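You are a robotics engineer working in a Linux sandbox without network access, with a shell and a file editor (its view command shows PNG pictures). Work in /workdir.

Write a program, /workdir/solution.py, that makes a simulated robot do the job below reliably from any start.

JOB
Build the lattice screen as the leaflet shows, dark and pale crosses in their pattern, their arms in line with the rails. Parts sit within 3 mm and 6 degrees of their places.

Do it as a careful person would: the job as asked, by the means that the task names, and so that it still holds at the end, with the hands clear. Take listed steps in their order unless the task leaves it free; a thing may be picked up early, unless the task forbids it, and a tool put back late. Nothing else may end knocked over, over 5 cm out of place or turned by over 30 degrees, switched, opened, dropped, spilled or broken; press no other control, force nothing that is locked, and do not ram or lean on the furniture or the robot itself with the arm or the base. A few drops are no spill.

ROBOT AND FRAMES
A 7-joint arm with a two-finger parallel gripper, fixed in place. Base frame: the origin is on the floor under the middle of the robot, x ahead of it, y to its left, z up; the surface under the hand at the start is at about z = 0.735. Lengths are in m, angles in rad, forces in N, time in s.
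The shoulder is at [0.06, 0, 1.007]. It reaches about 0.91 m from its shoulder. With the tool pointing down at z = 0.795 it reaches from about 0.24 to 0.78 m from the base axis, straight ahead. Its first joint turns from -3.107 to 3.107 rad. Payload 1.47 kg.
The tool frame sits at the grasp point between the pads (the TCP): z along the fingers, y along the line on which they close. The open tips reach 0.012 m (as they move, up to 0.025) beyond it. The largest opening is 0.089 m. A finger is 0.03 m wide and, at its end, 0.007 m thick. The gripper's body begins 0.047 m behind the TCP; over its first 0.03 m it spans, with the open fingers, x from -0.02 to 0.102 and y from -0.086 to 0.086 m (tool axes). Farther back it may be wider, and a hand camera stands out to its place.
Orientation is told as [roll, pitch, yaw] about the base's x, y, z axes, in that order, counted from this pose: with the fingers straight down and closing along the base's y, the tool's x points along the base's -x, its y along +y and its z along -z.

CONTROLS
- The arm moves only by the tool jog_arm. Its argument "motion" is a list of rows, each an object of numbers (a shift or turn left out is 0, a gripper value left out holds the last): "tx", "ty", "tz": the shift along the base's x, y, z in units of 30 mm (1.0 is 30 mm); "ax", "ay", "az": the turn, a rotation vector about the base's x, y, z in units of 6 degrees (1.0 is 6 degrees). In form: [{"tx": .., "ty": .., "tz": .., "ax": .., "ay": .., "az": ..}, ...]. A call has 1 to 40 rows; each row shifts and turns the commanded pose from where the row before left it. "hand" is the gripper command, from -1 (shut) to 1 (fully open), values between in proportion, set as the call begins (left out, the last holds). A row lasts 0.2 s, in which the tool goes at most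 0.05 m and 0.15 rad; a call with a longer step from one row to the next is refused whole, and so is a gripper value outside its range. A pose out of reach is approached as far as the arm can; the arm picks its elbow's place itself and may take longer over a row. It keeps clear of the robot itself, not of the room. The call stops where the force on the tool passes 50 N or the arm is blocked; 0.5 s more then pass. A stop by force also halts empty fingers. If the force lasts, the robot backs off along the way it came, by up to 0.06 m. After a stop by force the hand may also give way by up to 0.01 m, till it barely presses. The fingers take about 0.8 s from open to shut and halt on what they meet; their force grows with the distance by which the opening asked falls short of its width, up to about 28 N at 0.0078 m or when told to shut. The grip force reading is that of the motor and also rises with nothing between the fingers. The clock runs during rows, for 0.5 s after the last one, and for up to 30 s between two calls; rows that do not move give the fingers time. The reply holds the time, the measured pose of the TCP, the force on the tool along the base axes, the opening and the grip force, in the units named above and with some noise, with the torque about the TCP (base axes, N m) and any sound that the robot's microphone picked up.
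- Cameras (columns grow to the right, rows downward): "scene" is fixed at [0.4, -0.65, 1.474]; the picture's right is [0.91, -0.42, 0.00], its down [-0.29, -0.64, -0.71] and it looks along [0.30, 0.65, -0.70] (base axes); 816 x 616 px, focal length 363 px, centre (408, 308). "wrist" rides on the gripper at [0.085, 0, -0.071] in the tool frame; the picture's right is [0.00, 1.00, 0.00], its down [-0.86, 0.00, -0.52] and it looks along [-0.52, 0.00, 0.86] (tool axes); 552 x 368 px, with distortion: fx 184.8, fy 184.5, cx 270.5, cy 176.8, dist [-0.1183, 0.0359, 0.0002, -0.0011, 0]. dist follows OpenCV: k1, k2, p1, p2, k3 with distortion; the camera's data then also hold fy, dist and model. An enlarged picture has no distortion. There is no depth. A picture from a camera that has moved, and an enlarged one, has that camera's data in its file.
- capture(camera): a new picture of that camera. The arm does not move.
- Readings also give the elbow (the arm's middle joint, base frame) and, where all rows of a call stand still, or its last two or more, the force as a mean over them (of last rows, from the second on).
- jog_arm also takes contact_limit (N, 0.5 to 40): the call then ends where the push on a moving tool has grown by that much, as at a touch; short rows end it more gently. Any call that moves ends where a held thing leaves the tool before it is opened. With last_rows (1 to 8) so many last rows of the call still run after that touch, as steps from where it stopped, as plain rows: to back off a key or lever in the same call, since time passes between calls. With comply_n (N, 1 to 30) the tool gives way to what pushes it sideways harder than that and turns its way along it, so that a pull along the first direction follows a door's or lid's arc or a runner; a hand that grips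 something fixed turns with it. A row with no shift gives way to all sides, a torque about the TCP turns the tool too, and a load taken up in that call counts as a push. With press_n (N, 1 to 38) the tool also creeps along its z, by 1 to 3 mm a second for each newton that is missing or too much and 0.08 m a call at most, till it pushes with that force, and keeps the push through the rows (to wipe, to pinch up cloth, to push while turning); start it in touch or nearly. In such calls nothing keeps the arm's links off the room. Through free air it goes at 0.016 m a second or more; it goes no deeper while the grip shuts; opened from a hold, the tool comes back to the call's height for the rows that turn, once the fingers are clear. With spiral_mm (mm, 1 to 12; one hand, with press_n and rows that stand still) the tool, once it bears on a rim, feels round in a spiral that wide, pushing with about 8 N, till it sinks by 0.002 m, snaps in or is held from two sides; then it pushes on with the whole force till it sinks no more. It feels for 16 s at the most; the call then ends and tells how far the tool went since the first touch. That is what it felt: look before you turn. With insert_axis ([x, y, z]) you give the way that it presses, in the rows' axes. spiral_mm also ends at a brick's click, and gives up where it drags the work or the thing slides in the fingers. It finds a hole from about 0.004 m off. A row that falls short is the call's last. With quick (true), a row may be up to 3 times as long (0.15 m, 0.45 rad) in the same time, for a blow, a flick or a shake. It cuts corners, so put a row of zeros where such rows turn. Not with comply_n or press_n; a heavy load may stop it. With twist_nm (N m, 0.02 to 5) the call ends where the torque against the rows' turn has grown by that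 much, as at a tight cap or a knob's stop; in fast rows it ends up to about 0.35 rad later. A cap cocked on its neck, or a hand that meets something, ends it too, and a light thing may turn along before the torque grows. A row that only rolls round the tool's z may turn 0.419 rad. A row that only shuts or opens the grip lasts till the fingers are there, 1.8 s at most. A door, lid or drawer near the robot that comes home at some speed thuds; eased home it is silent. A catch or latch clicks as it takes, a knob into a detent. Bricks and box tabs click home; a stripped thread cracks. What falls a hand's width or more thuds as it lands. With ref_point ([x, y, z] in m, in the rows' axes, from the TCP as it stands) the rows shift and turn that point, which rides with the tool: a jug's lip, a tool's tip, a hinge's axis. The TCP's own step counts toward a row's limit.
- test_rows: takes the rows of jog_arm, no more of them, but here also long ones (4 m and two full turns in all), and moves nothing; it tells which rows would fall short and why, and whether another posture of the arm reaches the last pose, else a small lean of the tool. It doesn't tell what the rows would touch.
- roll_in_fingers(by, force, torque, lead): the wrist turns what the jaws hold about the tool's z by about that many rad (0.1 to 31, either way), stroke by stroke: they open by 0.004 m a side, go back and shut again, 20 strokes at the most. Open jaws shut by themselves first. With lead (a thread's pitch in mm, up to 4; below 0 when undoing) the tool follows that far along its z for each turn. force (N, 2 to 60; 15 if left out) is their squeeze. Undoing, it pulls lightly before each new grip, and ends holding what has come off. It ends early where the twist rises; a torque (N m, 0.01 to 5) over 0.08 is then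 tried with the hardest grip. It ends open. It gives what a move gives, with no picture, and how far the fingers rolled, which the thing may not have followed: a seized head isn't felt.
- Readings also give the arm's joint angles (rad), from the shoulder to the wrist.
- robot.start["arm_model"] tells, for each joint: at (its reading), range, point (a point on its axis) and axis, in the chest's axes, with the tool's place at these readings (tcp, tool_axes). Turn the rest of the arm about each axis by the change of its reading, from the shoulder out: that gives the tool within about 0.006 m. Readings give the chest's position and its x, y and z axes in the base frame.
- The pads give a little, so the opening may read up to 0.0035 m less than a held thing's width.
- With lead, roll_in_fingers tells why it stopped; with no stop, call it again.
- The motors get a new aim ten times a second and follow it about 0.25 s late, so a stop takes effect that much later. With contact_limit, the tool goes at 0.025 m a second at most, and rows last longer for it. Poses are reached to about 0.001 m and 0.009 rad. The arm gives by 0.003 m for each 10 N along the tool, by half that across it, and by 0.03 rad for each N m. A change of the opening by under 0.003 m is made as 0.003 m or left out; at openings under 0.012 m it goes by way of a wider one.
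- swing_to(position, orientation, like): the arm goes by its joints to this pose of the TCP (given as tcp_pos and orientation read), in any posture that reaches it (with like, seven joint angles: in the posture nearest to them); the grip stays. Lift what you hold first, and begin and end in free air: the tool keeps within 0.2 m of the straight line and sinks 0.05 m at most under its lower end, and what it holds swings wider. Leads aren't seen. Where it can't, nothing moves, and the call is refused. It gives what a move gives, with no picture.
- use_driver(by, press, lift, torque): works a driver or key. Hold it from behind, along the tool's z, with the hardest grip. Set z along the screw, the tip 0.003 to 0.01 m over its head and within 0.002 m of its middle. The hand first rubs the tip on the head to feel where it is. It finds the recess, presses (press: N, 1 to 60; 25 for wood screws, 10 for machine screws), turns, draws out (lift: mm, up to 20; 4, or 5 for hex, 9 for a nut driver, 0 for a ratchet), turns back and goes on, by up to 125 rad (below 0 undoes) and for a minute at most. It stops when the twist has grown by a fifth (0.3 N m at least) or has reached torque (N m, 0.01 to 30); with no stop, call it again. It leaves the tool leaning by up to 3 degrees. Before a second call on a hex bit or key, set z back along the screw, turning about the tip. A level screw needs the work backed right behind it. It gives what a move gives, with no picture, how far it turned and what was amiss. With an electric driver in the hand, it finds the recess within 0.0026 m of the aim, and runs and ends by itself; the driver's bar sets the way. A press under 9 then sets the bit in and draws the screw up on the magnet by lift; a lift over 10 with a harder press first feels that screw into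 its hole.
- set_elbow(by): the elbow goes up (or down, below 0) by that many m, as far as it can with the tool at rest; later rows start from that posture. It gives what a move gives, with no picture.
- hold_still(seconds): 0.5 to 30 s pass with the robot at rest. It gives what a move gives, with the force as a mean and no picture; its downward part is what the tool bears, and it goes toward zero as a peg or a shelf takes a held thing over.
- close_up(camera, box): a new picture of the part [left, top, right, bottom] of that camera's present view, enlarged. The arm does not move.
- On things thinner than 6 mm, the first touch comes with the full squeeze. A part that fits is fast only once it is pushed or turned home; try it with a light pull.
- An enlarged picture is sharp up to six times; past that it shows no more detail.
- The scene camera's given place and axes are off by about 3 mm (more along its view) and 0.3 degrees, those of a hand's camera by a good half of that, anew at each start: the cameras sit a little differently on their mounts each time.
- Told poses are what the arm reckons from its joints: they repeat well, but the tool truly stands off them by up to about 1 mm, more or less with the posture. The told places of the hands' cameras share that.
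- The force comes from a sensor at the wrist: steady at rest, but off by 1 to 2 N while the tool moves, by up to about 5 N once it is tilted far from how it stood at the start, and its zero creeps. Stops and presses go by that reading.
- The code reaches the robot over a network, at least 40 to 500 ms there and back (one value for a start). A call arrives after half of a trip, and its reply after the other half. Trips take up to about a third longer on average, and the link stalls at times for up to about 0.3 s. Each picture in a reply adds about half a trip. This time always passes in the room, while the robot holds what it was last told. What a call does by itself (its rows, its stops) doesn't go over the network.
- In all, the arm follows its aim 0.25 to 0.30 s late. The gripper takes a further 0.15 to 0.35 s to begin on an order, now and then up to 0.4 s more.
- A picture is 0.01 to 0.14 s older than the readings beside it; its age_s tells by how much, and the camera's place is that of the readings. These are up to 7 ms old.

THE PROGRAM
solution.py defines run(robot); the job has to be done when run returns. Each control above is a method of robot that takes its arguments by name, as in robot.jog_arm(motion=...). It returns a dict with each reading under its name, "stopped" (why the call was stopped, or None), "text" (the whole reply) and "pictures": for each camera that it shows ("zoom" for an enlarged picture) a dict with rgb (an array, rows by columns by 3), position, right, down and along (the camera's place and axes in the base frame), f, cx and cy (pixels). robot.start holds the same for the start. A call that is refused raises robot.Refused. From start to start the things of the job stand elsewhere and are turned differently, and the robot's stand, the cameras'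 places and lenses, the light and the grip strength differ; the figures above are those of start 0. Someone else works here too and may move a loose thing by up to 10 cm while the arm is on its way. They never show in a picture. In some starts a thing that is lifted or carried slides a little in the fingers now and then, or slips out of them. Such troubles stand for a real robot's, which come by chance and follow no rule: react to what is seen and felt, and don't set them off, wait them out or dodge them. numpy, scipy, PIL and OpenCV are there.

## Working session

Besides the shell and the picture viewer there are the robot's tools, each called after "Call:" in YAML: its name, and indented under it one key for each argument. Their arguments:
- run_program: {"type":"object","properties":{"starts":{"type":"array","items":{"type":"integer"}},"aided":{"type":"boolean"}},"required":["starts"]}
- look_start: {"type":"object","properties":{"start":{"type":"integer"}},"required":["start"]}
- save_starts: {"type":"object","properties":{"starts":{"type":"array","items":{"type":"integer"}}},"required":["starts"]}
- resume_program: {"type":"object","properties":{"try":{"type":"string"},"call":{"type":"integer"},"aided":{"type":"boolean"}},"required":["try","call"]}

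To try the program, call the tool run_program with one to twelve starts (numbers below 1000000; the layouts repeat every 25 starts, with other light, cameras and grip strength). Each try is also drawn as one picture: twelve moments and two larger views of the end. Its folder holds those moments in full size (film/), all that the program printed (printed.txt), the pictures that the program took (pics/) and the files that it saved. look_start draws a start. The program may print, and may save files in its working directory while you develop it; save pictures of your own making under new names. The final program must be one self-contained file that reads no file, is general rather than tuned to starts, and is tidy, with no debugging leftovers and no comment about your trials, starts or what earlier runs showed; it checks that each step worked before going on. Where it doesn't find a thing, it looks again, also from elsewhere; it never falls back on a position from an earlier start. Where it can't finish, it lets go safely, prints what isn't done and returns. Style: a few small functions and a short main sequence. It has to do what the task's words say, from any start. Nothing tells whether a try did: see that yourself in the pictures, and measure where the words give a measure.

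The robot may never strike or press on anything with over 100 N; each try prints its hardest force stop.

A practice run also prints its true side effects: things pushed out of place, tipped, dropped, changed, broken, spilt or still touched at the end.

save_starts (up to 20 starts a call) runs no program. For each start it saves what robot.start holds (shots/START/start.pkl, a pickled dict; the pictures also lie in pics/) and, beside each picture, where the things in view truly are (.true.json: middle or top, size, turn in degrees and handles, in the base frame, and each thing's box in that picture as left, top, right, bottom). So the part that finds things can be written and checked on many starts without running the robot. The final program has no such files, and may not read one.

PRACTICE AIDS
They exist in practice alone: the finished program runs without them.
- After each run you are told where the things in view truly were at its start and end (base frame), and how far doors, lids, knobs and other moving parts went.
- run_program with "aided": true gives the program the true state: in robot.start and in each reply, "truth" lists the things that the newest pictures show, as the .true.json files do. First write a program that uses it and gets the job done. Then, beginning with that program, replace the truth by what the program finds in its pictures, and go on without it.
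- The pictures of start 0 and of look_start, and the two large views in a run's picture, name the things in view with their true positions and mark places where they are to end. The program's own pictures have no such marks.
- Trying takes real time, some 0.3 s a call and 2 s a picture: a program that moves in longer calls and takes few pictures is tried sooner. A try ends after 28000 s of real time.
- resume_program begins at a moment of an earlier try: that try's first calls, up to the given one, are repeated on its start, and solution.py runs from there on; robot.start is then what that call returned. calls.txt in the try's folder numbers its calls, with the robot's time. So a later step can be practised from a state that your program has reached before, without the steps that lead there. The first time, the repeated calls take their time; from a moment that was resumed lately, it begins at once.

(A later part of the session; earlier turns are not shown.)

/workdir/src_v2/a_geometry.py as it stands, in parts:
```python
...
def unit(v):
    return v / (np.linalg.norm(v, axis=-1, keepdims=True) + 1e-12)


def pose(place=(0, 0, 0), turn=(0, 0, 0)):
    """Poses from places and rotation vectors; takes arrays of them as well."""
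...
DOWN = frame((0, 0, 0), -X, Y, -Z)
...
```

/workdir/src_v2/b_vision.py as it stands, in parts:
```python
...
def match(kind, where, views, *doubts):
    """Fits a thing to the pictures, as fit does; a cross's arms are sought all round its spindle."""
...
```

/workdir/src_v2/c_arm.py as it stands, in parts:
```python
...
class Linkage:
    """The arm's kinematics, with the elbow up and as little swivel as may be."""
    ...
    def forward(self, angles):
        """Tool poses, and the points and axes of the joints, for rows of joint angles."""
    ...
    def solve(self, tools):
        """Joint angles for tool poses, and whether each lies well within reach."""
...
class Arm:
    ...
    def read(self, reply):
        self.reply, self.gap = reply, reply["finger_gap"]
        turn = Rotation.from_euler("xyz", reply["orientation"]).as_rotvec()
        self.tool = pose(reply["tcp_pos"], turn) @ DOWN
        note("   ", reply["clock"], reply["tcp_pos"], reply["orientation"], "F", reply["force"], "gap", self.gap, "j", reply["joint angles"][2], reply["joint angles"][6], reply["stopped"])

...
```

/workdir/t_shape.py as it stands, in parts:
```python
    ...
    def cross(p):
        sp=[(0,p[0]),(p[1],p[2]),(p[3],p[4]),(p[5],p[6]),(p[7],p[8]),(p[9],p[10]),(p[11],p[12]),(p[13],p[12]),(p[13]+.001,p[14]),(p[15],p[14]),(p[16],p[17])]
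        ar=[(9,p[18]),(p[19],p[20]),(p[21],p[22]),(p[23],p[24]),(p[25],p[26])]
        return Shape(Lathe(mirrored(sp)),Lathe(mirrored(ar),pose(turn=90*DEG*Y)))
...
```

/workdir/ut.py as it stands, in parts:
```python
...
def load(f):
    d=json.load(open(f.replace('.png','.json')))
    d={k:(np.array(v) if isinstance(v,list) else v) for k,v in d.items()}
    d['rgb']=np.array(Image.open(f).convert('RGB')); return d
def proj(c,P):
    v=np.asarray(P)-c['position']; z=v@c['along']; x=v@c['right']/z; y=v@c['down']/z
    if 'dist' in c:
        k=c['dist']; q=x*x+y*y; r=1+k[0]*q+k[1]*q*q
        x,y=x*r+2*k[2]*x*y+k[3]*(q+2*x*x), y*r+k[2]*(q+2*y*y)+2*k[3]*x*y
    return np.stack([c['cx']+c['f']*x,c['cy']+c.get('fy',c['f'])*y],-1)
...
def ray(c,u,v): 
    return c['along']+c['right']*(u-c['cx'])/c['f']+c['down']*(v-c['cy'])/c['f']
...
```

View /workdir/m.png

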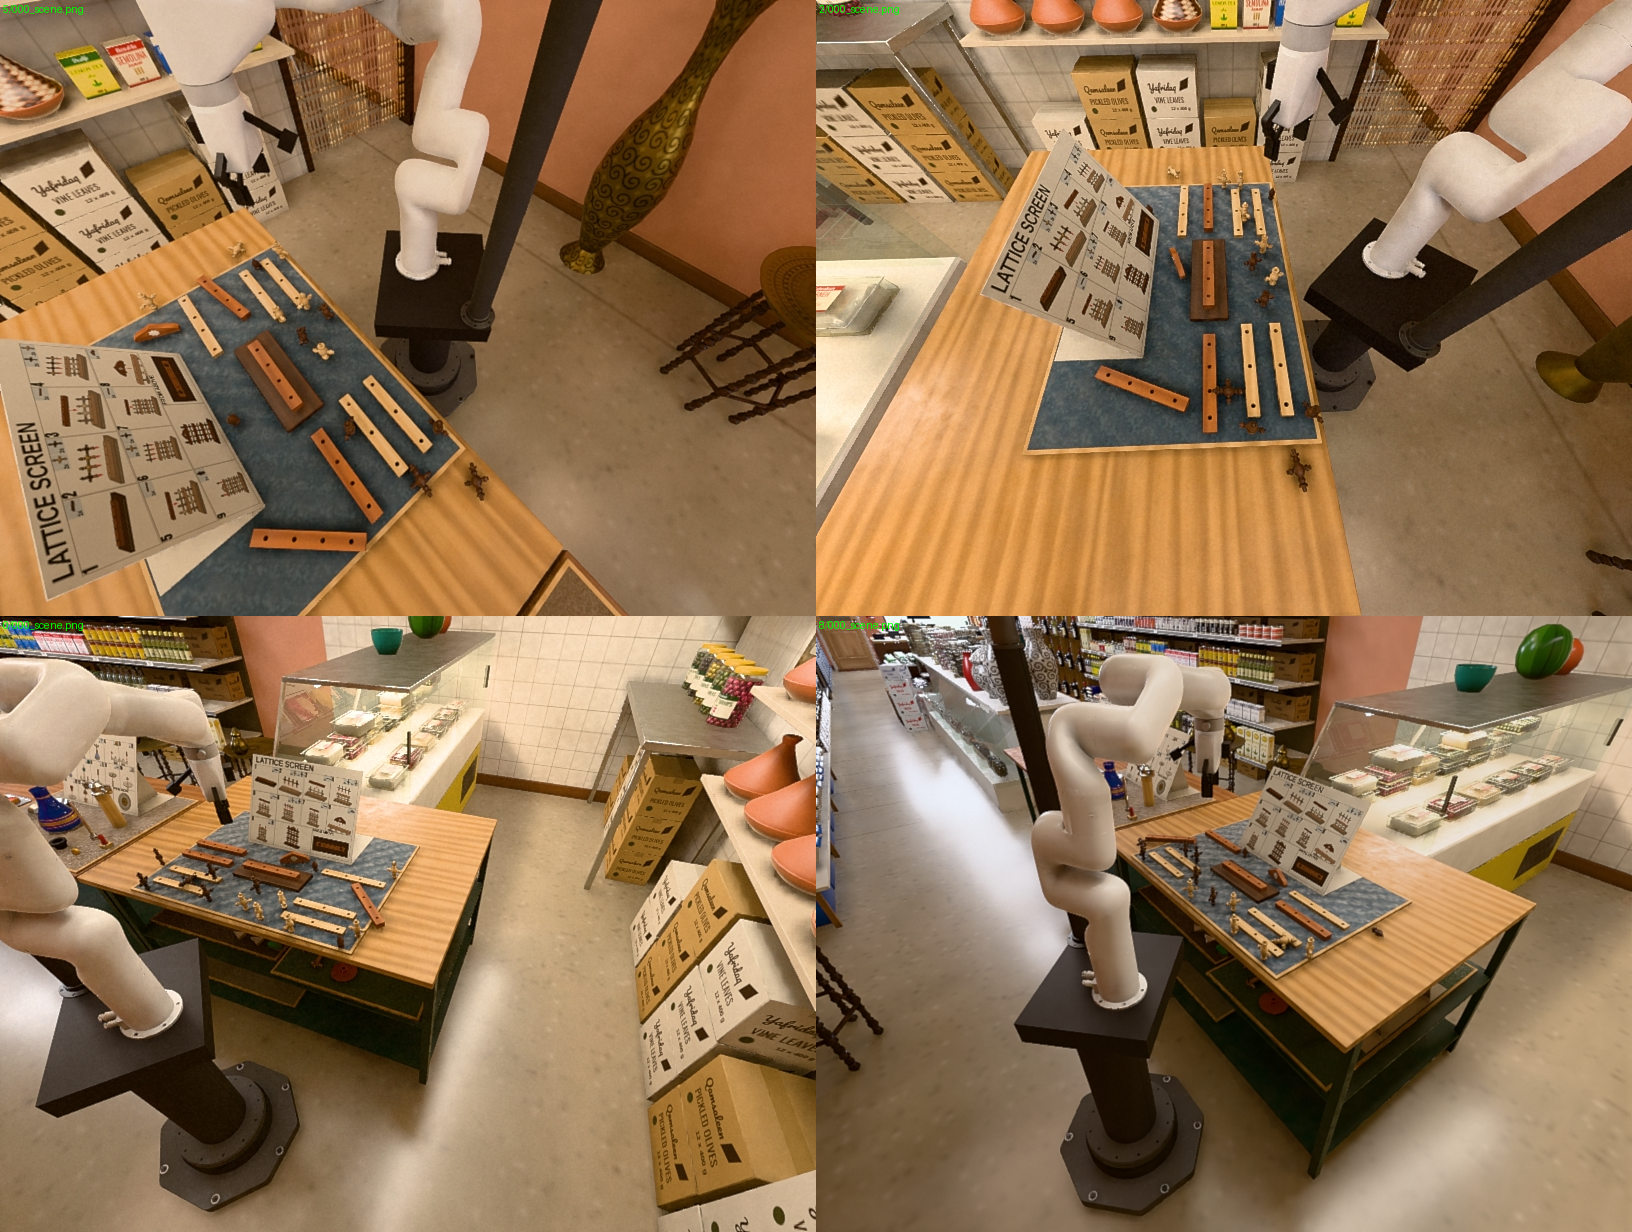

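```bash
cd /workdir; cat > t_mast.py <<'E'
from sim import *
import re,glob
np.set_printoptions(suppress=True,precision=3,linewidth=200)
A=np.zeros((3,3));b=np.zeros(3)
for s,(u,v) in {5:(478,318),2:(604,340),0:(72,374),8:(262,324)}.items():
    c=ut.load(f'shots/{s}/pics/000_scene.png'); d=unit(ut.ray(c,u,v)); M=np.eye(3)-np.outer(d,d); A+=M;b+=M@c['position']
p=np.linalg.solve(A,b);print('mast foot',p)
c=ut.load(f'shots/5/pics/000_scene.png')
for z in (0.7,0.9,1.1,1.2): print(ut.proj(c,[p[0],p[1],z]))
L=Linkage(pickle.load(open('shots/5/start.pkl','rb')))
def ik(tool,j3):
    a=L.solve(tool[None])[0]
    for k in range(60):
        reached,points,axes=L.forward(a)
        turn=Rotation.from_matrix(tool[None,:3,:3]@reached[:,:3,:3].transpose(0,2,1))
        e=np.r_[tool[:3,3]-reached[0,:3,3],0.3*turn.as_rotvec()[0],0.3*np.clip(j3-a[0,2],-.05,.05)]
        J=np.vstack([np.dstack([np.cross(axes,reached[:,None,:3,3]-points),0.3*axes])[0].T,0.3*np.eye(7)[2]])
        a+=np.clip(np.linalg.solve(J.T@J+1e-6*np.eye(7),J.T@e),-.2,.2)
    return a[0]
rows=[]
for f in sorted(glob.glob('runs/01[12]_start*/log.txt')):
    for l in open(f):
        m=re.match(r'\d+     (\S+) (\[.*?\]) (\[.*?\]) F .* j (\S+) (\S+) (.*)',l)
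        if not m: continue
        P,O=eval(m[2]),eval(m[3])
        if np.arctan2(P[1],P[0]-0.06)<1.45: continue
        tool=pose(P,Rotation.from_euler('xyz',O).as_rotvec())@DOWN
        a=ik(tool,float(m[4])); rows.append(('body' in m[6],a,P,f[5:16],float(m[5])))
rows.sort(key=lambda r:-r[1][0])
last=None
for r in rows:
    key=(r[0],tuple(r[1][:3].round(1)))
    if (r[0] or r[1][0]>1.7) and key!=last: print(r[0],r[1],r[2],r[3],r[4])
    last=key
E
python t_mast.py | head -90
```

```text
mast foot [-0.115  0.164  0.741]
[477.995 322.502]
[493.603 275.271]
[518.17 200.93]
[536.627 145.078]
False [ 2.756 -1.198 -1.699  2.241 -0.448  0.644 -0.284] [0.0412, 0.5089, 1.0366] 012_start2/ -1.583
False [ 2.744  0.456 -1.424  2.263  1.497  1.112 -1.986] [0.0211, 0.5158, 0.9026] 012_start2/ -1.984
False [ 2.448 -1.198 -1.919  2.392 -0.445  0.494 -0.286] [0.0413, 0.5087, 1.0362] 012_start2/ -1.583
False [ 2.364  0.16  -0.944  2.275  1.297  0.827 -1.935] [0.0211, 0.5158, 0.9028] 012_start2/ -1.936
False [ 2.135  0.427 -0.677  2.238  1.628  0.859 -2.314] [0.0071, 0.5236, 0.8064] 012_start2/ -2.314
False [ 2.132  0.295 -0.707  2.283  1.487  0.832 -2.232] [0.0213, 0.5128, 0.8418] 012_start2/ -2.232
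True [ 2.129  0.444 -0.661  2.23   1.64   0.861 -2.316] [0.0021, 0.5245, 0.8009] 012_start2/ -2.316
False [ 2.122  0.354 -0.696  2.278  1.554  0.852 -2.29 ] [0.0205, 0.5122, 0.8218] 012_start2/ -2.29
False [ 1.959  0.183 -0.234  1.67   0.044  1.292 -1.6  ] [-0.0338, 0.5225, 1.0199] 012_start10 -1.6
False [ 1.957 -0.209 -0.473  2.506  0.594  0.436  0.945] [0.0699, 0.4691, 0.9349] 012_start2/ 0.948
False [ 1.946  0.19  -0.307  1.525  0.06   1.433  1.529] [0.0033, 0.5281, 1.0693] 012_start10 1.529
False [ 1.938  0.731 -0.173  2.578 -0.096 -1.207  0.123] [-0.0579, 0.4919, 0.7823] 012_start5/ 0.122
True [ 1.935  0.73  -0.173  2.579 -0.1   -1.206  0.123] [-0.0578, 0.4916, 0.7823] 012_start5/ 0.122
False [ 1.93   0.661 -0.176  2.684 -0.108 -1.242  0.108] [-0.0501, 0.4667, 0.7973] 012_start5/ 0.108
False [ 1.929  0.572 -0.182  2.72  -0.119 -1.19   0.102] [-0.0494, 0.4665, 0.8168] 012_start5/ 0.101
False [ 1.917  0.691 -0.182  2.644 -0.145 -1.243  0.151] [-0.0521, 0.4758, 0.7931] 012_start5/ 0.15
False [ 1.896  0.181 -0.241  1.675  0.042  1.288  1.545] [0.0035, 0.5273, 1.0193] 011_start0/ 1.545
False [ 1.887  0.783  0.014  1.365 -0.495  1.677 -0.507] [0.0146, 0.5049, 0.8407] 012_start2/ -0.508
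True [ 1.884  0.835  0.023  1.328 -0.493  1.668 -0.487] [0.0094, 0.5093, 0.8219] 012_start2/ -0.487
False [ 1.884  0.179 -0.147  1.672  0.023  1.294 -1.589] [-0.0341, 0.5212, 1.0192] 012_start5/ -1.588
False [ 1.884  0.775  0.014  1.374 -0.498  1.673 -0.509] [0.017, 0.5047, 0.8424] 012_start2/ -0.51
True [ 1.883  0.828  0.021  1.349 -0.494  1.652 -0.483] [0.0114, 0.5075, 0.8192] 012_start2/ -0.483
False [ 1.882  0.806  0.016  1.36  -0.492  1.662 -0.493] [0.0145, 0.5058, 0.8284] 012_start2/ -0.492
False [ 1.876  0.181 -0.222  1.671  0.044  1.291  1.538] [0.0039, 0.5277, 1.0201] 012_start10 1.538
False [ 1.876  0.179 -0.148  1.67   0.033  1.294 -1.589] [-0.0315, 0.5222, 1.0202] 012_start5/ -1.59
False [ 1.868  0.179 -0.215  1.589  0.041  1.374  1.541] [0.0037, 0.5275, 1.0497] 012_start10 1.541
False [ 1.867  0.991  0.243  1.064 -0.931  1.923  2.397] [0.0045, 0.5586, 0.8708] 012_start5/ 2.398
False [ 1.866  0.178 -0.133  1.673  0.029  1.292 -1.594] [-0.0332, 0.5216, 1.0196] 012_start10 -1.593
False [ 1.866  0.864  0.058  1.288 -0.791  1.709  2.047] [0.0546, 0.5502, 0.8539] 012_start5/ 2.047
True [ 1.865  0.882  0.058  1.286 -0.791  1.697  2.058] [0.0542, 0.5504, 0.8437] 012_start5/ 2.058
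True [ 1.864  1.021  0.246  1.065 -0.934  1.901  2.421] [0.0039, 0.5587, 0.851] 012_start5/ 2.421
False [ 1.864  0.877  0.072  1.33  -0.846  1.717  2.42 ] [0.0613, 0.5431, 0.8437] 012_start5/ 2.419
False [ 1.863  0.977  0.178  1.166 -0.893  1.82   2.431] [0.023, 0.5544, 0.8401] 012_start5/ 2.431
True [ 1.862  0.91  -0.028  0.987 -0.369  1.655 -0.307] [-0.0094, 0.5928, 0.8708] 012_start5/ -0.307
False [ 1.862  0.174 -0.126  1.68   0.017  1.288 -1.582] [-0.0319, 0.521, 1.0194] 012_start10 -1.581
False [ 1.861  0.915  0.072  1.335 -0.849  1.676  2.449] [0.0611, 0.5435, 0.8178] 012_start5/ 2.45
False [ 1.861  0.171 -0.126  1.683  0.017  1.285 -1.582] [-0.0315, 0.5209, 1.0194] 012_start10 -1.581
False [ 1.853  0.981  0.028  0.724 -0.415  1.838 -0.346] [-0.0182, 0.6026, 0.92] 012_start5/ -0.347
False [ 1.841  0.175 -0.108  1.675  0.022  1.288 -1.587] [-0.0318, 0.5222, 1.0202] 012_start2/ -1.587
False [ 1.821  0.599  0.143  1.834 -1.302  1.056 -1.074] [-0.0019, 0.5952, 0.8259] 012_start3/ -1.073
False [ 1.819  0.601  0.15   1.827 -1.288  1.063 -1.082] [-0.004, 0.5943, 0.826] 012_start3/ -1.082
False [ 1.816  0.714 -0.494  1.466  0.365  1.054  0.715] [0.1344, 0.6226, 0.8452] 012_start3/ 0.716
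False [ 1.805  0.201 -0.089  2.157  0.018  0.793  1.828] [-0.0098, 0.4753, 0.8486] 012_start2/ 1.831
False [ 1.802  0.636  0.134  1.813 -1.319  1.037 -1.079] [0.0101, 0.6016, 0.8124] 012_start3/ -1.079
False [ 1.798  0.234 -0.082  2.18   0.027  0.732  1.822] [-0.01, 0.4746, 0.8288] 012_start2/ 1.822
False [ 1.789  0.311 -0.072  2.196  0.035  0.639  1.816] [-0.0102, 0.475, 0.7932] 012_start2/ 1.817
False [ 1.786  0.175 -0.047  1.674  0.009  1.293 -1.58 ] [-0.0313, 0.5214, 1.0201] 012_start1/ -1.58
False [ 1.773  0.177 -0.106  1.673  0.019  1.293  1.559] [0.0036, 0.5266, 1.0199] 012_start2/ 1.559
False [ 1.77   0.698  0.108  1.773 -1.361  0.99  -1.068] [0.0339, 0.6165, 0.7915] 012_start3/ -1.068
False [ 1.769  0.179 -0.098  1.668  0.012  1.295  1.57 ] [0.003, 0.5272, 1.0206] 012_start3/ 1.569
False [ 1.767  0.186 -0.337  1.67   0.069  1.297 -1.617] [0.1157, 0.5268, 1.0207] 012_start5/ -1.618
False [ 1.767  0.696  0.11   1.776 -1.364  0.987 -1.063] [0.0336, 0.6165, 0.7913] 012_start3/ -1.063
False [ 1.765  0.188 -0.337  1.667  0.071  1.3   -1.619] [0.1161, 0.5269, 1.0207] 012_start5/ -1.618
False [ 1.76   0.647  0.12   1.792 -1.341  0.998 -1.1  ] [0.0335, 0.616, 0.8134] 012_start3/ -1.101
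False [ 1.76   0.186 -0.323  1.673  0.06   1.295 -1.613] [0.114, 0.5266, 1.0192] 012_start2/ -1.611
False [ 1.749  1.07   0.262  0.872 -0.61   1.688 -0.152] [-0.0202, 0.6036, 0.8184] 012_start5/ -0.152
False [ 1.739  0.18  -0.068  1.667  0.011  1.299  1.567] [0.0036, 0.5267, 1.02] 012_start1/ 1.567
False [ 1.716  1.047  0.267  0.96  -0.606  1.627 -0.13 ] [-0.0106, 0.5991, 0.8018] 012_start5/ -0.131
False [ 1.715  0.185  0.035  1.656 -0.005  1.306 -1.562] [-0.0335, 0.5227, 1.0215] 011_start0/ -1.562
False [ 1.713  0.683 -0.349  1.47   0.252  1.032  0.779] [0.1343, 0.6231, 0.8457] 012_start3/ 0.778
False [ 1.713  0.177  0.038  1.673 -0.011  1.289 -1.561] [-0.0327, 0.5224, 1.0199] 011_start0/ -1.56
False [ 1.713  0.683 -0.349  1.469  0.254  1.034  0.777] [0.1344, 0.623, 0.8455] 012_start3/ 0.778
False [ 1.712  0.176 -0.037  1.673  0.004  1.291  1.573] [0.0034, 0.527, 1.0201] 012_start2/ 1.574
False [ 1.707  0.709 -0.339  1.485  0.262  0.993  0.772] [0.135, 0.6229, 0.8258] 012_start3/ 0.773
```

```bash
cd /workdir
cat >> t_mast.py <<'E'
print('----')
M=np.array([-0.115,0.164])
def dist(a):
    J=L.forward(a[None])[1][0]
    P=np.linspace(J[[0,3]],J[[3,5]],30).reshape(-1,3)
    return np.linalg.norm(P[:,:2]-M,axis=1).min()
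out=sorted(((dist(r[1]),r) for r in rows),key=lambda x:x[0])
for d,r in out[:45]: print(round(d,3),r[0],r[1])
E
python t_mast.py | sed -n '/----/,$p'
```

```text
----
0.091 False [ 2.744  0.456 -1.424  2.263  1.497  1.112 -1.986]
0.11 False [ 1.867  0.991  0.243  1.064 -0.931  1.923  2.397]
0.11 True [ 1.864  1.021  0.246  1.065 -0.934  1.901  2.421]
0.113 False [ 1.938  0.731 -0.173  2.578 -0.096 -1.207  0.123]
0.113 False [ 1.863  0.977  0.178  1.166 -0.893  1.82   2.431]
0.113 True [ 1.935  0.73  -0.173  2.579 -0.1   -1.206  0.123]
0.114 False [ 1.886  0.806  0.024  1.321 -0.494  1.701 -0.503]
0.115 False [ 1.887  0.783  0.014  1.365 -0.495  1.677 -0.507]
0.115 True [ 1.884  0.835  0.023  1.328 -0.493  1.668 -0.487]
0.115 False [ 1.93   0.661 -0.176  2.684 -0.108 -1.242  0.108]
0.115 True [ 1.883  0.828  0.021  1.349 -0.494  1.652 -0.483]
0.115 False [ 1.884  0.775  0.014  1.374 -0.498  1.673 -0.509]
0.115 False [ 1.882  0.806  0.016  1.36  -0.492  1.662 -0.493]
0.116 False [ 1.88   0.824  0.019  1.368 -0.496  1.638 -0.481]
0.116 False [ 1.88   0.824  0.019  1.368 -0.496  1.638 -0.481]
0.116 True [ 2.129  0.444 -0.661  2.23   1.64   0.861 -2.316]
0.116 False [ 1.929  0.572 -0.182  2.72  -0.119 -1.19   0.102]
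0.117 False [ 1.864  0.877  0.072  1.33  -0.846  1.717  2.42 ]
0.117 False [ 1.864  0.877  0.072  1.33  -0.847  1.717  2.42 ]
0.117 False [ 1.866  0.864  0.058  1.288 -0.791  1.709  2.047]
0.117 True [ 1.865  0.882  0.058  1.286 -0.791  1.697  2.058]
0.118 False [ 1.861  0.915  0.072  1.335 -0.849  1.676  2.449]
0.118 False [ 1.861  0.915  0.072  1.335 -0.849  1.676  2.449]
0.118 False [ 1.861  0.882  0.073  1.351 -0.848  1.683  2.437]
0.118 False [ 1.917  0.691 -0.182  2.644 -0.145 -1.243  0.151]
0.118 False [ 1.917  0.692 -0.18   2.643 -0.141 -1.244  0.151]
0.119 False [ 2.135  0.427 -0.677  2.238  1.628  0.859 -2.314]
0.12 False [ 1.819  0.601  0.15   1.827 -1.288  1.063 -1.082]
0.12 False [ 1.821  0.599  0.143  1.834 -1.302  1.056 -1.074]
0.121 False [ 1.853  0.981  0.028  0.724 -0.415  1.838 -0.346]
0.121 False [ 1.851  0.975  0.033  0.794 -0.414  1.783 -0.32 ]
0.121 True [ 1.862  0.91  -0.028  0.987 -0.369  1.655 -0.307]
0.126 False [ 1.802  0.636  0.134  1.813 -1.319  1.037 -1.079]
0.128 False [ 0.955 -0.128  0.75   1.985  0.091  1.254 -2.432]
0.128 False [ 0.954 -0.128  0.75   1.986  0.092  1.253 -2.433]
0.13 False [ 1.038 -0.118  0.674  1.988  0.077  1.243 -2.418]
0.13 False [ 1.038 -0.116  0.675  1.987  0.075  1.244 -2.415]
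0.132 False [ 1.155 -0.125  0.557  2.005  0.072  1.239 -2.414]
0.133 False [ 2.122  0.354 -0.696  2.278  1.554  0.852 -2.29 ]
0.134 False [ 1.748  1.071  0.264  0.869 -0.611  1.69  -0.152]
0.134 False [ 1.749  1.07   0.262  0.872 -0.61   1.688 -0.152]
0.134 False [ 0.707 -0.153  0.911  1.987  0.127  1.255  2.253]
0.134 False [ 1.157 -0.101  0.562  1.98   0.059  1.256 -2.401]
0.134 False [ 0.706 -0.153  0.911  1.986  0.127  1.255  2.254]
0.134 False [ 0.706 -0.153  0.911  1.986  0.127  1.255  2.254]
```

```bash
cd /workdir; sed -n '800,832p' runs/012_start5/log.txt | cut -c1-200; sed -n '676,690p' runs/012_start2/log.txt | cut -c1-200
```

```text
239     1170.3 [-0.0501, 0.4667, 0.7973] [-0.014, 1.038, -1.311] F [-2.0, -0.4, 3.7] gap 0.0275 j -0.176 0.108 None
239     1171.4 [-0.0494, 0.4665, 0.8168] [-0.014, 1.038, -1.311] F [-1.7, -0.2, 3.7] gap 0.0275 j -0.182 0.101 None
240     1180.5 [0.3657, 0.3049, 1.0092] [0.002, -0.348, 1.581] F [-0.4, 0.7, 2.3] gap 0.0275 j -1.6 -0.431 None
240 elbow off [-0.199299   -0.00391871  0.05212812] [[ 0.69010828 -0.30955883 -0.02566657  2.31155735  0.33065297  0.95039972  2.05733474]]
240     1181.9 [0.3662, 0.3053, 1.0089] [0.0, -0.348, 1.581] F [-0.3, 0.5, 2.2] gap 0.0275 j -1.955 -0.738 None
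240 elbow now [-0.158399   -0.03511871  0.02722812]
240     1182.8 [0.366, 0.3052, 1.0087] [0.002, -0.346, 1.581] F [-0.4, 0.6, 2.2] gap 0.0275 j -1.953 -0.738 None
240     1188.3 [0.3295, 0.3343, 1.0235] [0.042, 0.192, -2.115] F [0.0, 0.5, 2.1] gap 0.0275 j -1.433 -2.501 None
240 elbow off [-0.2283816  -0.05952675  0.07886157] [[ 0.89845675 -0.31387149  0.00160687  2.25311807 -0.02026507  1.00667038 -0.11322776]]
240     1189.6 [0.3307, 0.3335, 1.0241] [0.039, 0.189, -2.119] F [0.1, 0.4, 2.0] gap 0.0275 j -1.688 -2.73 None
240 elbow now [-0.1782816  -0.06742675  0.04196157]
240     1191.4 [0.3211, 0.3382, 1.0237] [0.19, 0.105, -1.499] F [0.0, 0.1, 2.1] gap 0.0275 j -1.449 -3.065 None
240 elbow off [-0.22145791 -0.07130221  0.07214653] [[ 0.94154489 -0.32603963  0.00756026  2.26667758 -0.09161968  1.00094317 -0.64177877]]
240     1192.5 [0.3213, 0.3382, 1.0239] [0.19, 0.105, -1.501] F [0.1, 0.2, 2.2] gap 0.0275 j -1.45 -3.065 None
240 elbow now [-0.22145791 -0.07130221  0.07214653]
240     1193.6 [0.3189, 0.336, 1.0217] [0.204, 0.092, -1.433] F [0.3, 0.2, 2.1] gap 0.0275 j -1.375 -3.06 None
240 elbow off [-0.23876541 -0.07257371  0.08564204] [[ 0.94433317 -0.33917291  0.00856915  2.28572742 -0.09928047  0.99062247 -0.70038759]]
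240     1194.7 [0.319, 0.336, 1.0218] [0.204, 0.092, -1.433] F [0.3, 0.2, 2.1] gap 0.0275 j -1.377 -3.06 None
240 elbow now [-0.23876541 -0.07257371  0.08564204]
240     1195.7 [0.3187, 0.3349, 1.0219] [0.204, 0.091, -1.415] F [0.1, 0.2, 2.2] gap 0.0275 j -1.353 -3.061 None
240 elbow off [-0.24439421 -0.07353088  0.09063319] [[ 0.94181228 -0.34347295  0.0083137   2.28908906 -0.09505449  0.99036658 -0.72325179]]
240     1196.7 [0.3188, 0.3349, 1.0217] [0.204, 0.091, -1.415] F [0.0, 0.2, 2.2] gap 0.0275 j -1.354 -3.061 None
240 elbow now [-0.24439421 -0.07353088  0.09063319]
240     1197.7 [0.3181, 0.334, 1.0216] [0.212, 0.082, -1.398] F [0.0, 0.3, 1.9] gap 0.0275 j -1.339 -3.06 None
240 elbow off [-0.2481046  -0.07453781  0.0933342 ] [[ 0.94484275 -0.34746592  0.0093458   2.29387573 -0.10567698  0.98956568 -0.73181813]]
240     1198.8 [0.3182, 0.3339, 1.0216] [0.212, 0.082, -1.398] F [0.0, 0.3, 2.0] gap 0.0275 j -1.339 -3.06 None
240 elbow now [-0.2481046  -0.07453781  0.0933342 ]
240 MISHAP the arm did not reach its aim: None
240     1200.7 [0.3117, 0.3287, 1.0497] [0.215, 0.091, -1.396] F [0.1, 0.1, 2.3] gap 0.0275 j -1.271 -3.061 None
240     1201.7 [0.3117, 0.3287, 1.0497] [0.215, 0.091, -1.396] F [0.1, 0.1, 2.2] gap 0.0275 j -1.271 -3.061 None
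240     1208.4 [0.3667, 0.3048, 0.9907] [0.002, -0.351, 1.578] F [-0.4, 0.7, 2.3] gap 0.0275 j -1.583 -0.387 None
240 elbow off [-0.20250081  0.00417664  0.05764703] [[ 0.69214563 -0.29271571 -0.02616753  2.35035909  0.34747901  0.89523237  2.03664174]]
240     1209.7 [0.3667, 0.3051, 0.9907] [0.0, -0.351, 1.578] F [-0.2, 0.5, 2.4] gap 0.0275 j -1.895 -0.695 None
147     868.2 [0.3865, 0.3538, 1.0049] [0.033, -0.007, 2.351] F [-0.3, -0.2, -1.1] gap 0.0276 j -1.815 1.73 None
147     874.7 [0.1586, 0.4594, 1.0364] [-0.627, 0.186, -1.895] F [-0.5, -0.2, -1.2] gap 0.0276 j -1.911 -0.723 None
147 elbow off [ 0.09184056 -0.06827263  0.02395662] [[ 1.09041179 -0.10904252 -0.01443474  2.08074945  0.70011072  1.20760709 -0.50146535]]
147     875.8 [0.1582, 0.4593, 1.0359] [-0.628, 0.185, -1.895] F [-0.3, -0.1, -1.1] gap 0.0276 j -2.012 -0.649 None
147 elbow now [ 0.06004056 -0.04037263  0.00885662]
147     879.4 [0.0412, 0.5089, 1.0366] [-0.241, 0.75, -0.97] F [-0.5, -0.2, -1.2] gap 0.0276 j -1.923 -1.583 None
147 elbow off [ 0.11618268 -0.04305893  0.02809745] [[ 1.38391784 -0.12225086 -0.022147    2.16827835  0.90559054  0.95412261 -1.40125363]]
147     880.4 [0.0413, 0.5087, 1.0362] [-0.243, 0.751, -0.972] F [-0.5, -0.1, -1.3] gap 0.0276 j -1.923 -1.583 None
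147 elbow now [ 0.11618268 -0.04305893  0.02809745]
147     882.6 [0.0211, 0.5158, 0.9026] [-0.094, 0.779, -0.766] F [-0.4, -0.1, -1.2] gap 0.0276 j -1.424 -1.984 None
147 elbow off [ 0.11546819 -0.02166467  0.02764798] [[ 1.43715919  0.09429067  0.01853172  2.28545429  1.20101463  0.71603934 -1.89627943]]
147     884.0 [0.0211, 0.5158, 0.9028] [-0.094, 0.777, -0.766] F [-0.3, 0.0, -1.3] gap 0.0276 j -0.944 -1.936 None
147 elbow now [ 0.03436819 -0.00496467  0.00254798]
147     885.9 [0.0071, 0.5236, 0.8064] [0.018, 0.784, -0.618] F [-0.1, 0.2, -1.0] gap 0.0276 j -0.677 -2.314 None
148 refine cross 0.76 [-0.5  0.1 -0.4] [-0.3  0.5 -0.1] fit127
```

```bash
cd /workdir; python - <<'E'
import re,glob,numpy as np
np.set_printoptions(suppress=True,precision=2,linewidth=200)
for f in sorted(glob.glob('runs/012_start*/log.txt')):
    T=open(f).read()
    v=np.array([[float(x) for x in m.split()] for m in re.findall(r'lowered, high by \[(.*?)\]',T)])
    lat=np.hypot(v[:,0],v[:,1])
    j=np.array([float(x) for x in re.findall(r' j (\S+) ',T)])
    print(f[5:16],len(v),'lat',np.quantile(lat,[.5,.9,1]),'z',np.sort(v[:,2])[[0,1,-3,-2,-1]],'j3',np.quantile(abs(j),[.5,.9,.99,1]), 'elbow',T.count('elbow off'))
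    m=np.array([[float(a),float(b)] for a,b in re.findall(r'MISFIT \D+ (\S+) (\S+)',T)]); print('   misfit',np.quantile(m,[.5,.9,1],axis=0).T.tolist())
E
for s in 2 3 9; do grep -E "MISFIT" runs/012_start$s/log.txt | tail -5; done
```

```text
012_start1/ 25 lat [0.85 1.24 1.8 ] z [-0.6 -0.4  6.3  8.6  8.6] j3 [0.2  0.56 0.93 1.38] elbow 3
   misfit [[0.6, 0.7, 1.1], [0.3, 0.7899999999999999, 1.0]]
012_start10 15 lat [0.72 1.18 1.24] z [-0.3 -0.2  0.5  0.5  0.5] j3 [0.22 0.62 1.01 1.46] elbow 7
   misfit [[0.5, 0.8800000000000004, 1.1], [0.2, 0.4800000000000004, 0.7]]
012_start2/ 29 lat [0.64 1.61 2.33] z [-0.3 -0.3  4.2  5.8  6.7] j3 [0.29 0.76 2.54 2.79] elbow 25
   misfit [[0.6, 0.9, 1.4], [0.4, 0.7900000000000006, 1.0]]
012_start3/ 31 lat [0.58 1.12 1.4 ] z [-0.4 -0.   8.1  8.3  8.4] j3 [0.28 0.49 0.82 1.13] elbow 11
   misfit [[0.6, 0.8, 1.3], [0.35, 0.6, 2.1]]
012_start5/ 16 lat [0.51 1.04 1.08] z [-0.7 -0.5  0.2  0.3  1. ] j3 [0.21 0.99 1.83 1.96] elbow 23
   misfit [[0.6, 1.0, 1.3], [0.3, 0.5899999999999999, 0.8]]
012_start9/ 29 lat [0.51 1.21 1.72] z [-1.2 -0.6  7.4  7.6  8. ] j3 [0.2  0.44 0.69 0.83] elbow 4
   misfit [[0.5, 0.7, 0.9], [0.3, 0.8, 14.0]]
193 MISFIT finial 0.3 0.3 [0.4187 0.3183 1.0018]
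193 MISFIT finial 0.7 0.6 [0.3142 0.4252 1.0012]
193 MISFIT crest 0.6 0.9 [0.3665 0.3714 1.0038]
193 MISFIT rail 0.4 0.8 [0.3664 0.3718 0.9786]
193 MISFIT dark cross 0.9 0.7 [0.4186 0.3184 0.944 ]
329 MISFIT finial 0.4 0.3 [0.4187 0.4615 1.0015]
329 MISFIT finial 0.5 0.3 [0.3124 0.5674 1.0016]
330 MISFIT crest 0.5 2.1 [0.3649 0.5143 1.0037]
330 MISFIT rail 0.3 0.4 [0.3657 0.515  0.9784]
330 MISFIT dark cross 0.4 0.2 [0.4186 0.4622 0.9436]
153 MISFIT finial 0.3 0.1 [0.4882 0.3903 1.0016]
153 MISFIT finial 0.3 0.3 [0.3829 0.4968 1.0014]
154 MISFIT crest 0.6 0.9 [0.4357 0.443  1.0039]
154 MISFIT rail 0.2 1.3 [0.4358 0.4436 0.9787]
154 MISFIT dark cross 0.6 0.5 [0.4884 0.3903 0.9438]
```

```bash
cd /workdir; grep -nE "PICK|CARRY|MISHAP|missing|found|feet" runs/012_start10/log.txt | cut -c1-160 | sed -n '20,200p'
```

```text
71:55 missing []
73:57 PICK crest False [0.6534 0.264  0.7728] firm True rolled False cost -0.23 0.014 0.028 slant 0
91:60 PICK rail False [0.5886 0.2205 0.7534] firm False rolled False cost 1.78 0.026 0.038 slant 2
109:62 MISHAP experiment
165:87 found 0 rail False [0.6388 0.3531 0.7533] 0.91 1 0
166:87 found 0 crest False [0.3962 0.2567 0.751 ] 0.71 89 0
167:87 missing []
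170:87 CARRY crest [0.396 0.257 0.751] 68 False
171:90 CARRY finial [0.584 0.3   0.766] 254 True
172:90 PICK finial False [0.5837 0.3003 0.7659] firm True rolled False cost -0.33 0.02 0.034 slant 1
196:93 PICK cross True [0.2406 0.4807 0.7779] firm True rolled False cost -0.33 0.0203 0.034 slant 0
222:97 PICK cross False [0.4427 0.0849 0.7779] firm True rolled False cost -0.33 0.0203 0.034 slant 0
248:102 PICK cross False [0.546  0.1909 0.7779] firm True rolled False cost -0.33 0.0203 0.034 slant 0
274:106 PICK cross True [0.1952 0.3252 0.7779] firm True rolled False cost -0.33 0.0203 0.034 slant 0
316:111 PICK rail False [0.2141 0.5955 0.7535] firm True rolled False cost 0.33 0.026 0.038 slant 2
360:114 PICK cross False [0.4951 0.1442 0.7779] firm True rolled False cost -0.33 0.0203 0.034 slant 0
386:117 PICK cross True [0.0165 0.5537 0.7779] firm True rolled False cost -0.33 0.0203 0.034 slant 0
415:121 PICK cross True [0.0845 0.6101 0.7779] firm True rolled False cost -0.33 0.0203 0.034 slant 0
441:125 PICK cross False [0.3119 0.3302 0.7779] firm True rolled False cost -0.33 0.0203 0.034 slant 0
487:130 PICK rail False [0.2634 0.6447 0.7531] firm True rolled False cost 0.33 0.026 0.038 slant 1
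532:132 PICK cross True [0.3358 0.2807 0.7779] firm True rolled False cost -0.33 0.0203 0.034 slant 0
559:136 PICK cross False [0.5459 0.0481 0.7779] firm True rolled False cost -0.33 0.0203 0.034 slant 0
585:139 PICK cross False [0.4909 0.0538 0.7779] firm True rolled False cost -0.33 0.0203 0.034 slant 0
611:143 PICK cross True [0.2728 0.2616 0.7779] firm True rolled False cost -0.33 0.0203 0.034 slant 0
655:148 CARRY rail [0.639 0.353 0.753] 142 False
656:148 CARRY rail [0.639 0.353 0.753] 263 False
657:148 MISHAP no rail can be taken
712:152 missing []
715:153 CARRY crest [0.396 0.257 0.751] 432 False
716:154 CARRY rail [0.639 0.353 0.753] 142 False
717:154 CARRY rail [0.639 0.353 0.753] 263 False
718:154 MISHAP no rail can be taken
779:158 missing []
782:159 CARRY crest [0.396 0.257 0.751] 432 False
783:159 CARRY rail [0.639 0.353 0.753] 142 False
784:160 CARRY rail [0.639 0.353 0.753] 263 False
785:160 MISHAP no rail can be taken
843:164 missing []
846:164 CARRY crest [0.396 0.257 0.751] 432 False
847:165 CARRY rail [0.639 0.353 0.753] 142 False
848:165 CARRY rail [0.639 0.353 0.753] 263 False
849:165 MISHAP no rail can be taken
```

```bash
cd /workdir; for s in 1 2 3 9; do echo == $s; grep -E "PICK|lowered|SLID|MISHAP" runs/012_start$s/log.txt | awk '/PICK/{p=$0} /lowered/{split($0,a,"["); n=split(a[2],b," "); z=b[n]+0; if (z>2.5 || prev) {print substr(p,1,70) " ## " $0; prev=(z>2.5)}} /SLID|MISHAP/{print "    " substr($0,1,190)}'; done; grep -B12 -A8 "MISFIT.* 14.0" runs/012_start9/log.txt | cut -c1-200
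```

```text
== 1
53 PICK cross True [0.1553 0.5476 0.778 ] firm True rolled False cost  ## 56 lowered, high by [-0.   0.4  6.3]
53 PICK cross True [0.1553 0.5476 0.778 ] firm True rolled False cost  ## 56 lowered, high by [0.1 0.5 0. ]
    69 MISHAP the cross lies badly in the fingers
109 PICK rail False [0.3028 0.6513 0.7536] firm True rolled False cost ## 111 lowered, high by [0.3 1.3 8.6]
109 PICK rail False [0.3028 0.6513 0.7536] firm True rolled False cost ## 111 lowered, high by [-0.2  0.5  8.6]
109 PICK rail False [0.3028 0.6513 0.7536] firm True rolled False cost ## 112 lowered, high by [-0.3 -0.5  0.9]
    134 held rail ((0.5), ([0.1, 0.3, 0.1]), ([ 1.4,  0.8, -0.7])) ((0.69), ([0. , 0.8, 3.1]), ([ 2.2, -1.7, -0.2])) SLID
133 PICK rail False [0.3267 0.7662 0.7534] firm False rolled True cost ## 135 lowered, high by [0.1 0.4 2.6]
133 PICK rail False [0.3267 0.7662 0.7534] firm False rolled True cost ## 135 lowered, high by [ 0.9 -0.5  2. ]
    139 MISHAP the fingers met something at the crest
157 PICK finial False [0.7781 0.4136 0.7661] firm True rolled False co ## 158 lowered, high by [ 0.4 -1.2  2.9]
157 PICK finial False [0.7781 0.4136 0.7661] firm True rolled False co ## 159 lowered, high by [-0.4 -0.3  2.7]
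    161 MISHAP no crest can be taken
    169 MISHAP no crest can be taken
    177 MISHAP no crest can be taken
== 2
    64 held cross ((0.43), ([ 0.1, -0.1, -0.5]), ([-0.9,  0.3,  0.4])) ((0.79), ([ 0.1, -0.1, -0.5]), ([-1.4, 13.7, -0.3])) SLID
71 PICK cross False [0.3195 0.2118 0.7781] firm True rolled False cost ## 74 lowered, high by [0.1 0.  5.8]
71 PICK cross False [0.3195 0.2118 0.7781] firm True rolled False cost ## 74 lowered, high by [-0.4  0.5 -0.1]
75 PICK cross False [0.4354 0.1538 0.7781] firm True rolled False cost ## 78 lowered, high by [0.2 0.6 6.7]
75 PICK cross False [0.4354 0.1538 0.7781] firm True rolled False cost ## 78 lowered, high by [-0.1  0.1 -0. ]
115 PICK cross False [0.7677 0.1355 0.7453] firm False rolled False co ## 120 lowered, high by [2.  1.2 3.5]
115 PICK cross False [0.7677 0.1355 0.7453] firm False rolled False co ## 120 lowered, high by [0.6 1.  4.2]
    121 MISHAP the cross is not in the fingers
139 PICK cross False [0.6067 0.1853 0.7542] firm False rolled False co ## 143 lowered, high by [ 1.7 -0.1  0.2]
    148 MISHAP the arm did not reach its aim: stopped in row 2: the arm was blocked (arm near the robot's body); the commanded pose is now the measured one
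    157 MISHAP the arm did not reach its aim: stopped in row 3: the arm was blocked (arm near the robot's body); the commanded pose is now the measured one
== 3
    183 held crest ((0.3), ([-0.4, -0. , -0.1]), ([ 0.2,  0.5, -0.2])) ((0.64), ([ 0. , -0.2,  7.1]), ([ 0.2,  0.9, -0.3])) SLID
    184 held crest ((0.59), ([-0.2,  0.4, -0.1]), ([ 0. , -0. ,  0.3])) ((0.67), ([-0. ,  0.5, -1.1]), ([-0. , -1.9,  0.2])) SLID
192 PICK cross False [0.3068 0.339  0.7777] firm True rolled False cos ## 195 lowered, high by [0.6 0.3 6.6]
192 PICK cross False [0.3068 0.339  0.7777] firm True rolled False cos ## 195 lowered, high by [-1.   0.3  0.6]
195 PICK cross True [-0.0145  0.6429  0.7777] firm True rolled False c ## 198 lowered, high by [0.6 0.3 6.5]
195 PICK cross True [-0.0145  0.6429  0.7777] firm True rolled False c ## 199 lowered, high by [0.2 0.1 0.2]
    200 MISHAP the fingers met something at the rail
277 PICK cross False [0.34   0.2606 0.7777] firm True rolled False cos ## 280 lowered, high by [ 0.4 -1.1  8.4]
277 PICK cross False [0.34   0.2606 0.7777] firm True rolled False cos ## 280 lowered, high by [ 0.3 -0.1  8.3]
277 PICK cross False [0.34   0.2606 0.7777] firm True rolled False cos ## 281 lowered, high by [-0.   0.3  0.3]
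    284 held rail ((0.84), ([-0.1, -0.2,  0.5]), ([-0. , -0.5, -0.1])) ((0.94), ([-0.4, -0.3,  1.3]), ([-0. ,  0.1, -0. ])) SLID
    322 held crest ((0.39), ([-0.1,  0. ,  0.1]), ([ 0. , -1.3, -0. ])) ((0.62), ([0.1, 0.1, 2.1]), ([ 0.1, -2.6, -0.1])) SLID
320 PICK crest False [0.5974 0.3879 0.7714] firm True rolled False cos ## 322 lowered, high by [1.  0.5 3.6]
320 PICK crest False [0.5974 0.3879 0.7714] firm True rolled False cos ## 322 lowered, high by [-0.5  0.3  1.4]
327 PICK finial False [0.6253 0.2929 0.7657] firm True rolled False co ## 329 lowered, high by [0.1 1.4 8.1]
327 PICK finial False [0.6253 0.2929 0.7657] firm True rolled False co ## 329 lowered, high by [ 0.8 -0.4  0.8]
== 9
55 PICK cross True [0.3108 0.5709 0.7779] firm True rolled False cost  ## 58 lowered, high by [0.4 0.5 5.5]
55 PICK cross True [0.3108 0.5709 0.7779] firm True rolled False cost  ## 58 lowered, high by [ 0.4  0.8 -0.3]
63 PICK cross True [0.2627 0.4967 0.7814] firm True rolled False cost  ## 66 lowered, high by [-1.   1.4  7.4]
63 PICK cross True [0.2627 0.4967 0.7814] firm True rolled False cost  ## 66 lowered, high by [ 0.2 -0.3 -0.3]
75 PICK cross True [0.439  0.3273 0.7779] firm True rolled False cost  ## 78 lowered, high by [0.1 0.  4.9]
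75 PICK cross True [0.439  0.3273 0.7779] firm True rolled False cost  ## 78 lowered, high by [-0.4  0.8 -1.2]
79 PICK cross True [0.4891 0.3906 0.8033] firm True rolled False cost  ## 82 lowered, high by [-0.2  0.9  6.4]
79 PICK cross True [0.4891 0.3906 0.8033] firm True rolled False cost  ## 82 lowered, high by [-0.3 -0.2 -0.1]
    107 held rail ((0.69), ([ 0.1, -0.1,  0.2]), ([1.7, 0.1, 0. ])) ((0.76), ([ 0. , -0.5,  0.3]), ([ 4.4, -0.1, -0. ])) SLID
    108 held rail ((0.76), ([ 0. , -0.3,  0. ]), ([ 1.1, -0.2, -0.1])) ((0.86), ([ 0.3, -1.1, -0.8]), ([ 6.6,  0.2, -0.1])) SLID
113 PICK cross True [0.2141 0.3866 0.7779] firm True rolled False cost ## 116 lowered, high by [0.3 0.7 7.6]
113 PICK cross True [0.2141 0.3866 0.7779] firm True rolled False cost ## 117 lowered, high by [-0.3  0.1  0.1]
    137 held rail ((0.48), ([0.2, 0.2, 0.2]), ([0.6, 0.5, 0.3])) ((0.94), ([-0.1, -0.2,  4.9]), ([ 0.1, -3.2, -0.1])) SLID
78 held cross ((0.61), ([-0. , -0.2,  0.3]), ([-0.1,  0.4,  0.1])) ((0.62), ([-0.2, -0.2,  0.7]), ([-0. ,  1.1,  0.1])) 
78 fit033
78 refine foot 0.84 [ 0.2  0.  -0.1] [0. 0. 0.] fit034
78     363.9 [0.4877, 0.391, 0.8317] [-0.025, -0.016, 2.372] F [0.1, 0.3, 0.7] gap 0.0205 j -0.072 1.459 None
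78     366.3 [0.4884, 0.3903, 0.8243] [-0.025, -0.016, 2.37] F [0.0, -0.3, 0.7] gap 0.0196 j -0.07 1.459 stopped in row 8: the force on the tool changed by as much as was asked; the commanded pose now
78 lowered, high by [0.1 0.  4.9]
78     372.0 [0.4874, 0.3906, 0.8219] [-0.021, -0.016, 2.363] F [0.3, -0.4, 0.6] gap 0.0196 j -0.072 1.468 None
78     373.9 [0.4879, 0.3911, 0.8182] [-0.021, -0.017, 2.363] F [-0.5, -0.2, 0.7] gap 0.0196 j -0.07 1.466 stopped in row 5: the force on the tool changed by as much as was asked; the commanded pose n
78 lowered, high by [-0.4  0.8 -1.2]
78     375.4 [0.4878, 0.3911, 0.8182] [-0.021, -0.017, 2.363] F [-0.4, 0.1, 0.4] gap 0.0343 j -0.07 1.466 None
78     377.4 [0.4879, 0.3906, 0.8634] [-0.021, -0.017, 2.363] F [-0.2, 0.2, 0.3] gap 0.0343 j -0.073 1.473 None
79 refine cross 0.77 [-0.1  0.4 -0.5] [ -0.1  -0.  -14. ] fit035
79 MISFIT dark cross 0.7 14.0 [0.4891 0.3906 0.8033]
79  cross [0.489 0.391 0.803] 2 True
79 PICK cross True [0.4891 0.3906 0.8033] firm True rolled False cost -0.33 0.0203 0.034 slant 0
79     379.2 [0.4878, 0.3907, 0.8632] [-0.021, -0.017, 2.363] F [-0.1, 0.3, 0.4] gap 0.0343 j -0.073 1.473 None
79     380.9 [0.4899, 0.3913, 0.8748] [0.0, -0.002, 2.117] F [-0.1, 0.0, 0.2] gap 0.0343 j -0.119 1.721 None
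79     382.0 [0.4898, 0.3914, 0.8747] [0.0, -0.002, 2.117] F [0.0, 0.0, 0.5] gap 0.0343 j -0.119 1.719 None
79 refine cross 0.73 [-0.3  0.2  0. ] [-0.1 -0.   0.1] fit036
79     383.7 [0.4886, 0.3918, 0.8541] [0.002, 0.005, 2.117] F [-0.3, 0.1, 0.0] gap 0.0343 j -0.119 1.726 None
79     386.1 [0.4885, 0.3915, 0.8188] [0.001, 0.007, 2.117] F [0.1, -0.1, 0.3] gap 0.0343 j -0.113 1.721 None
```

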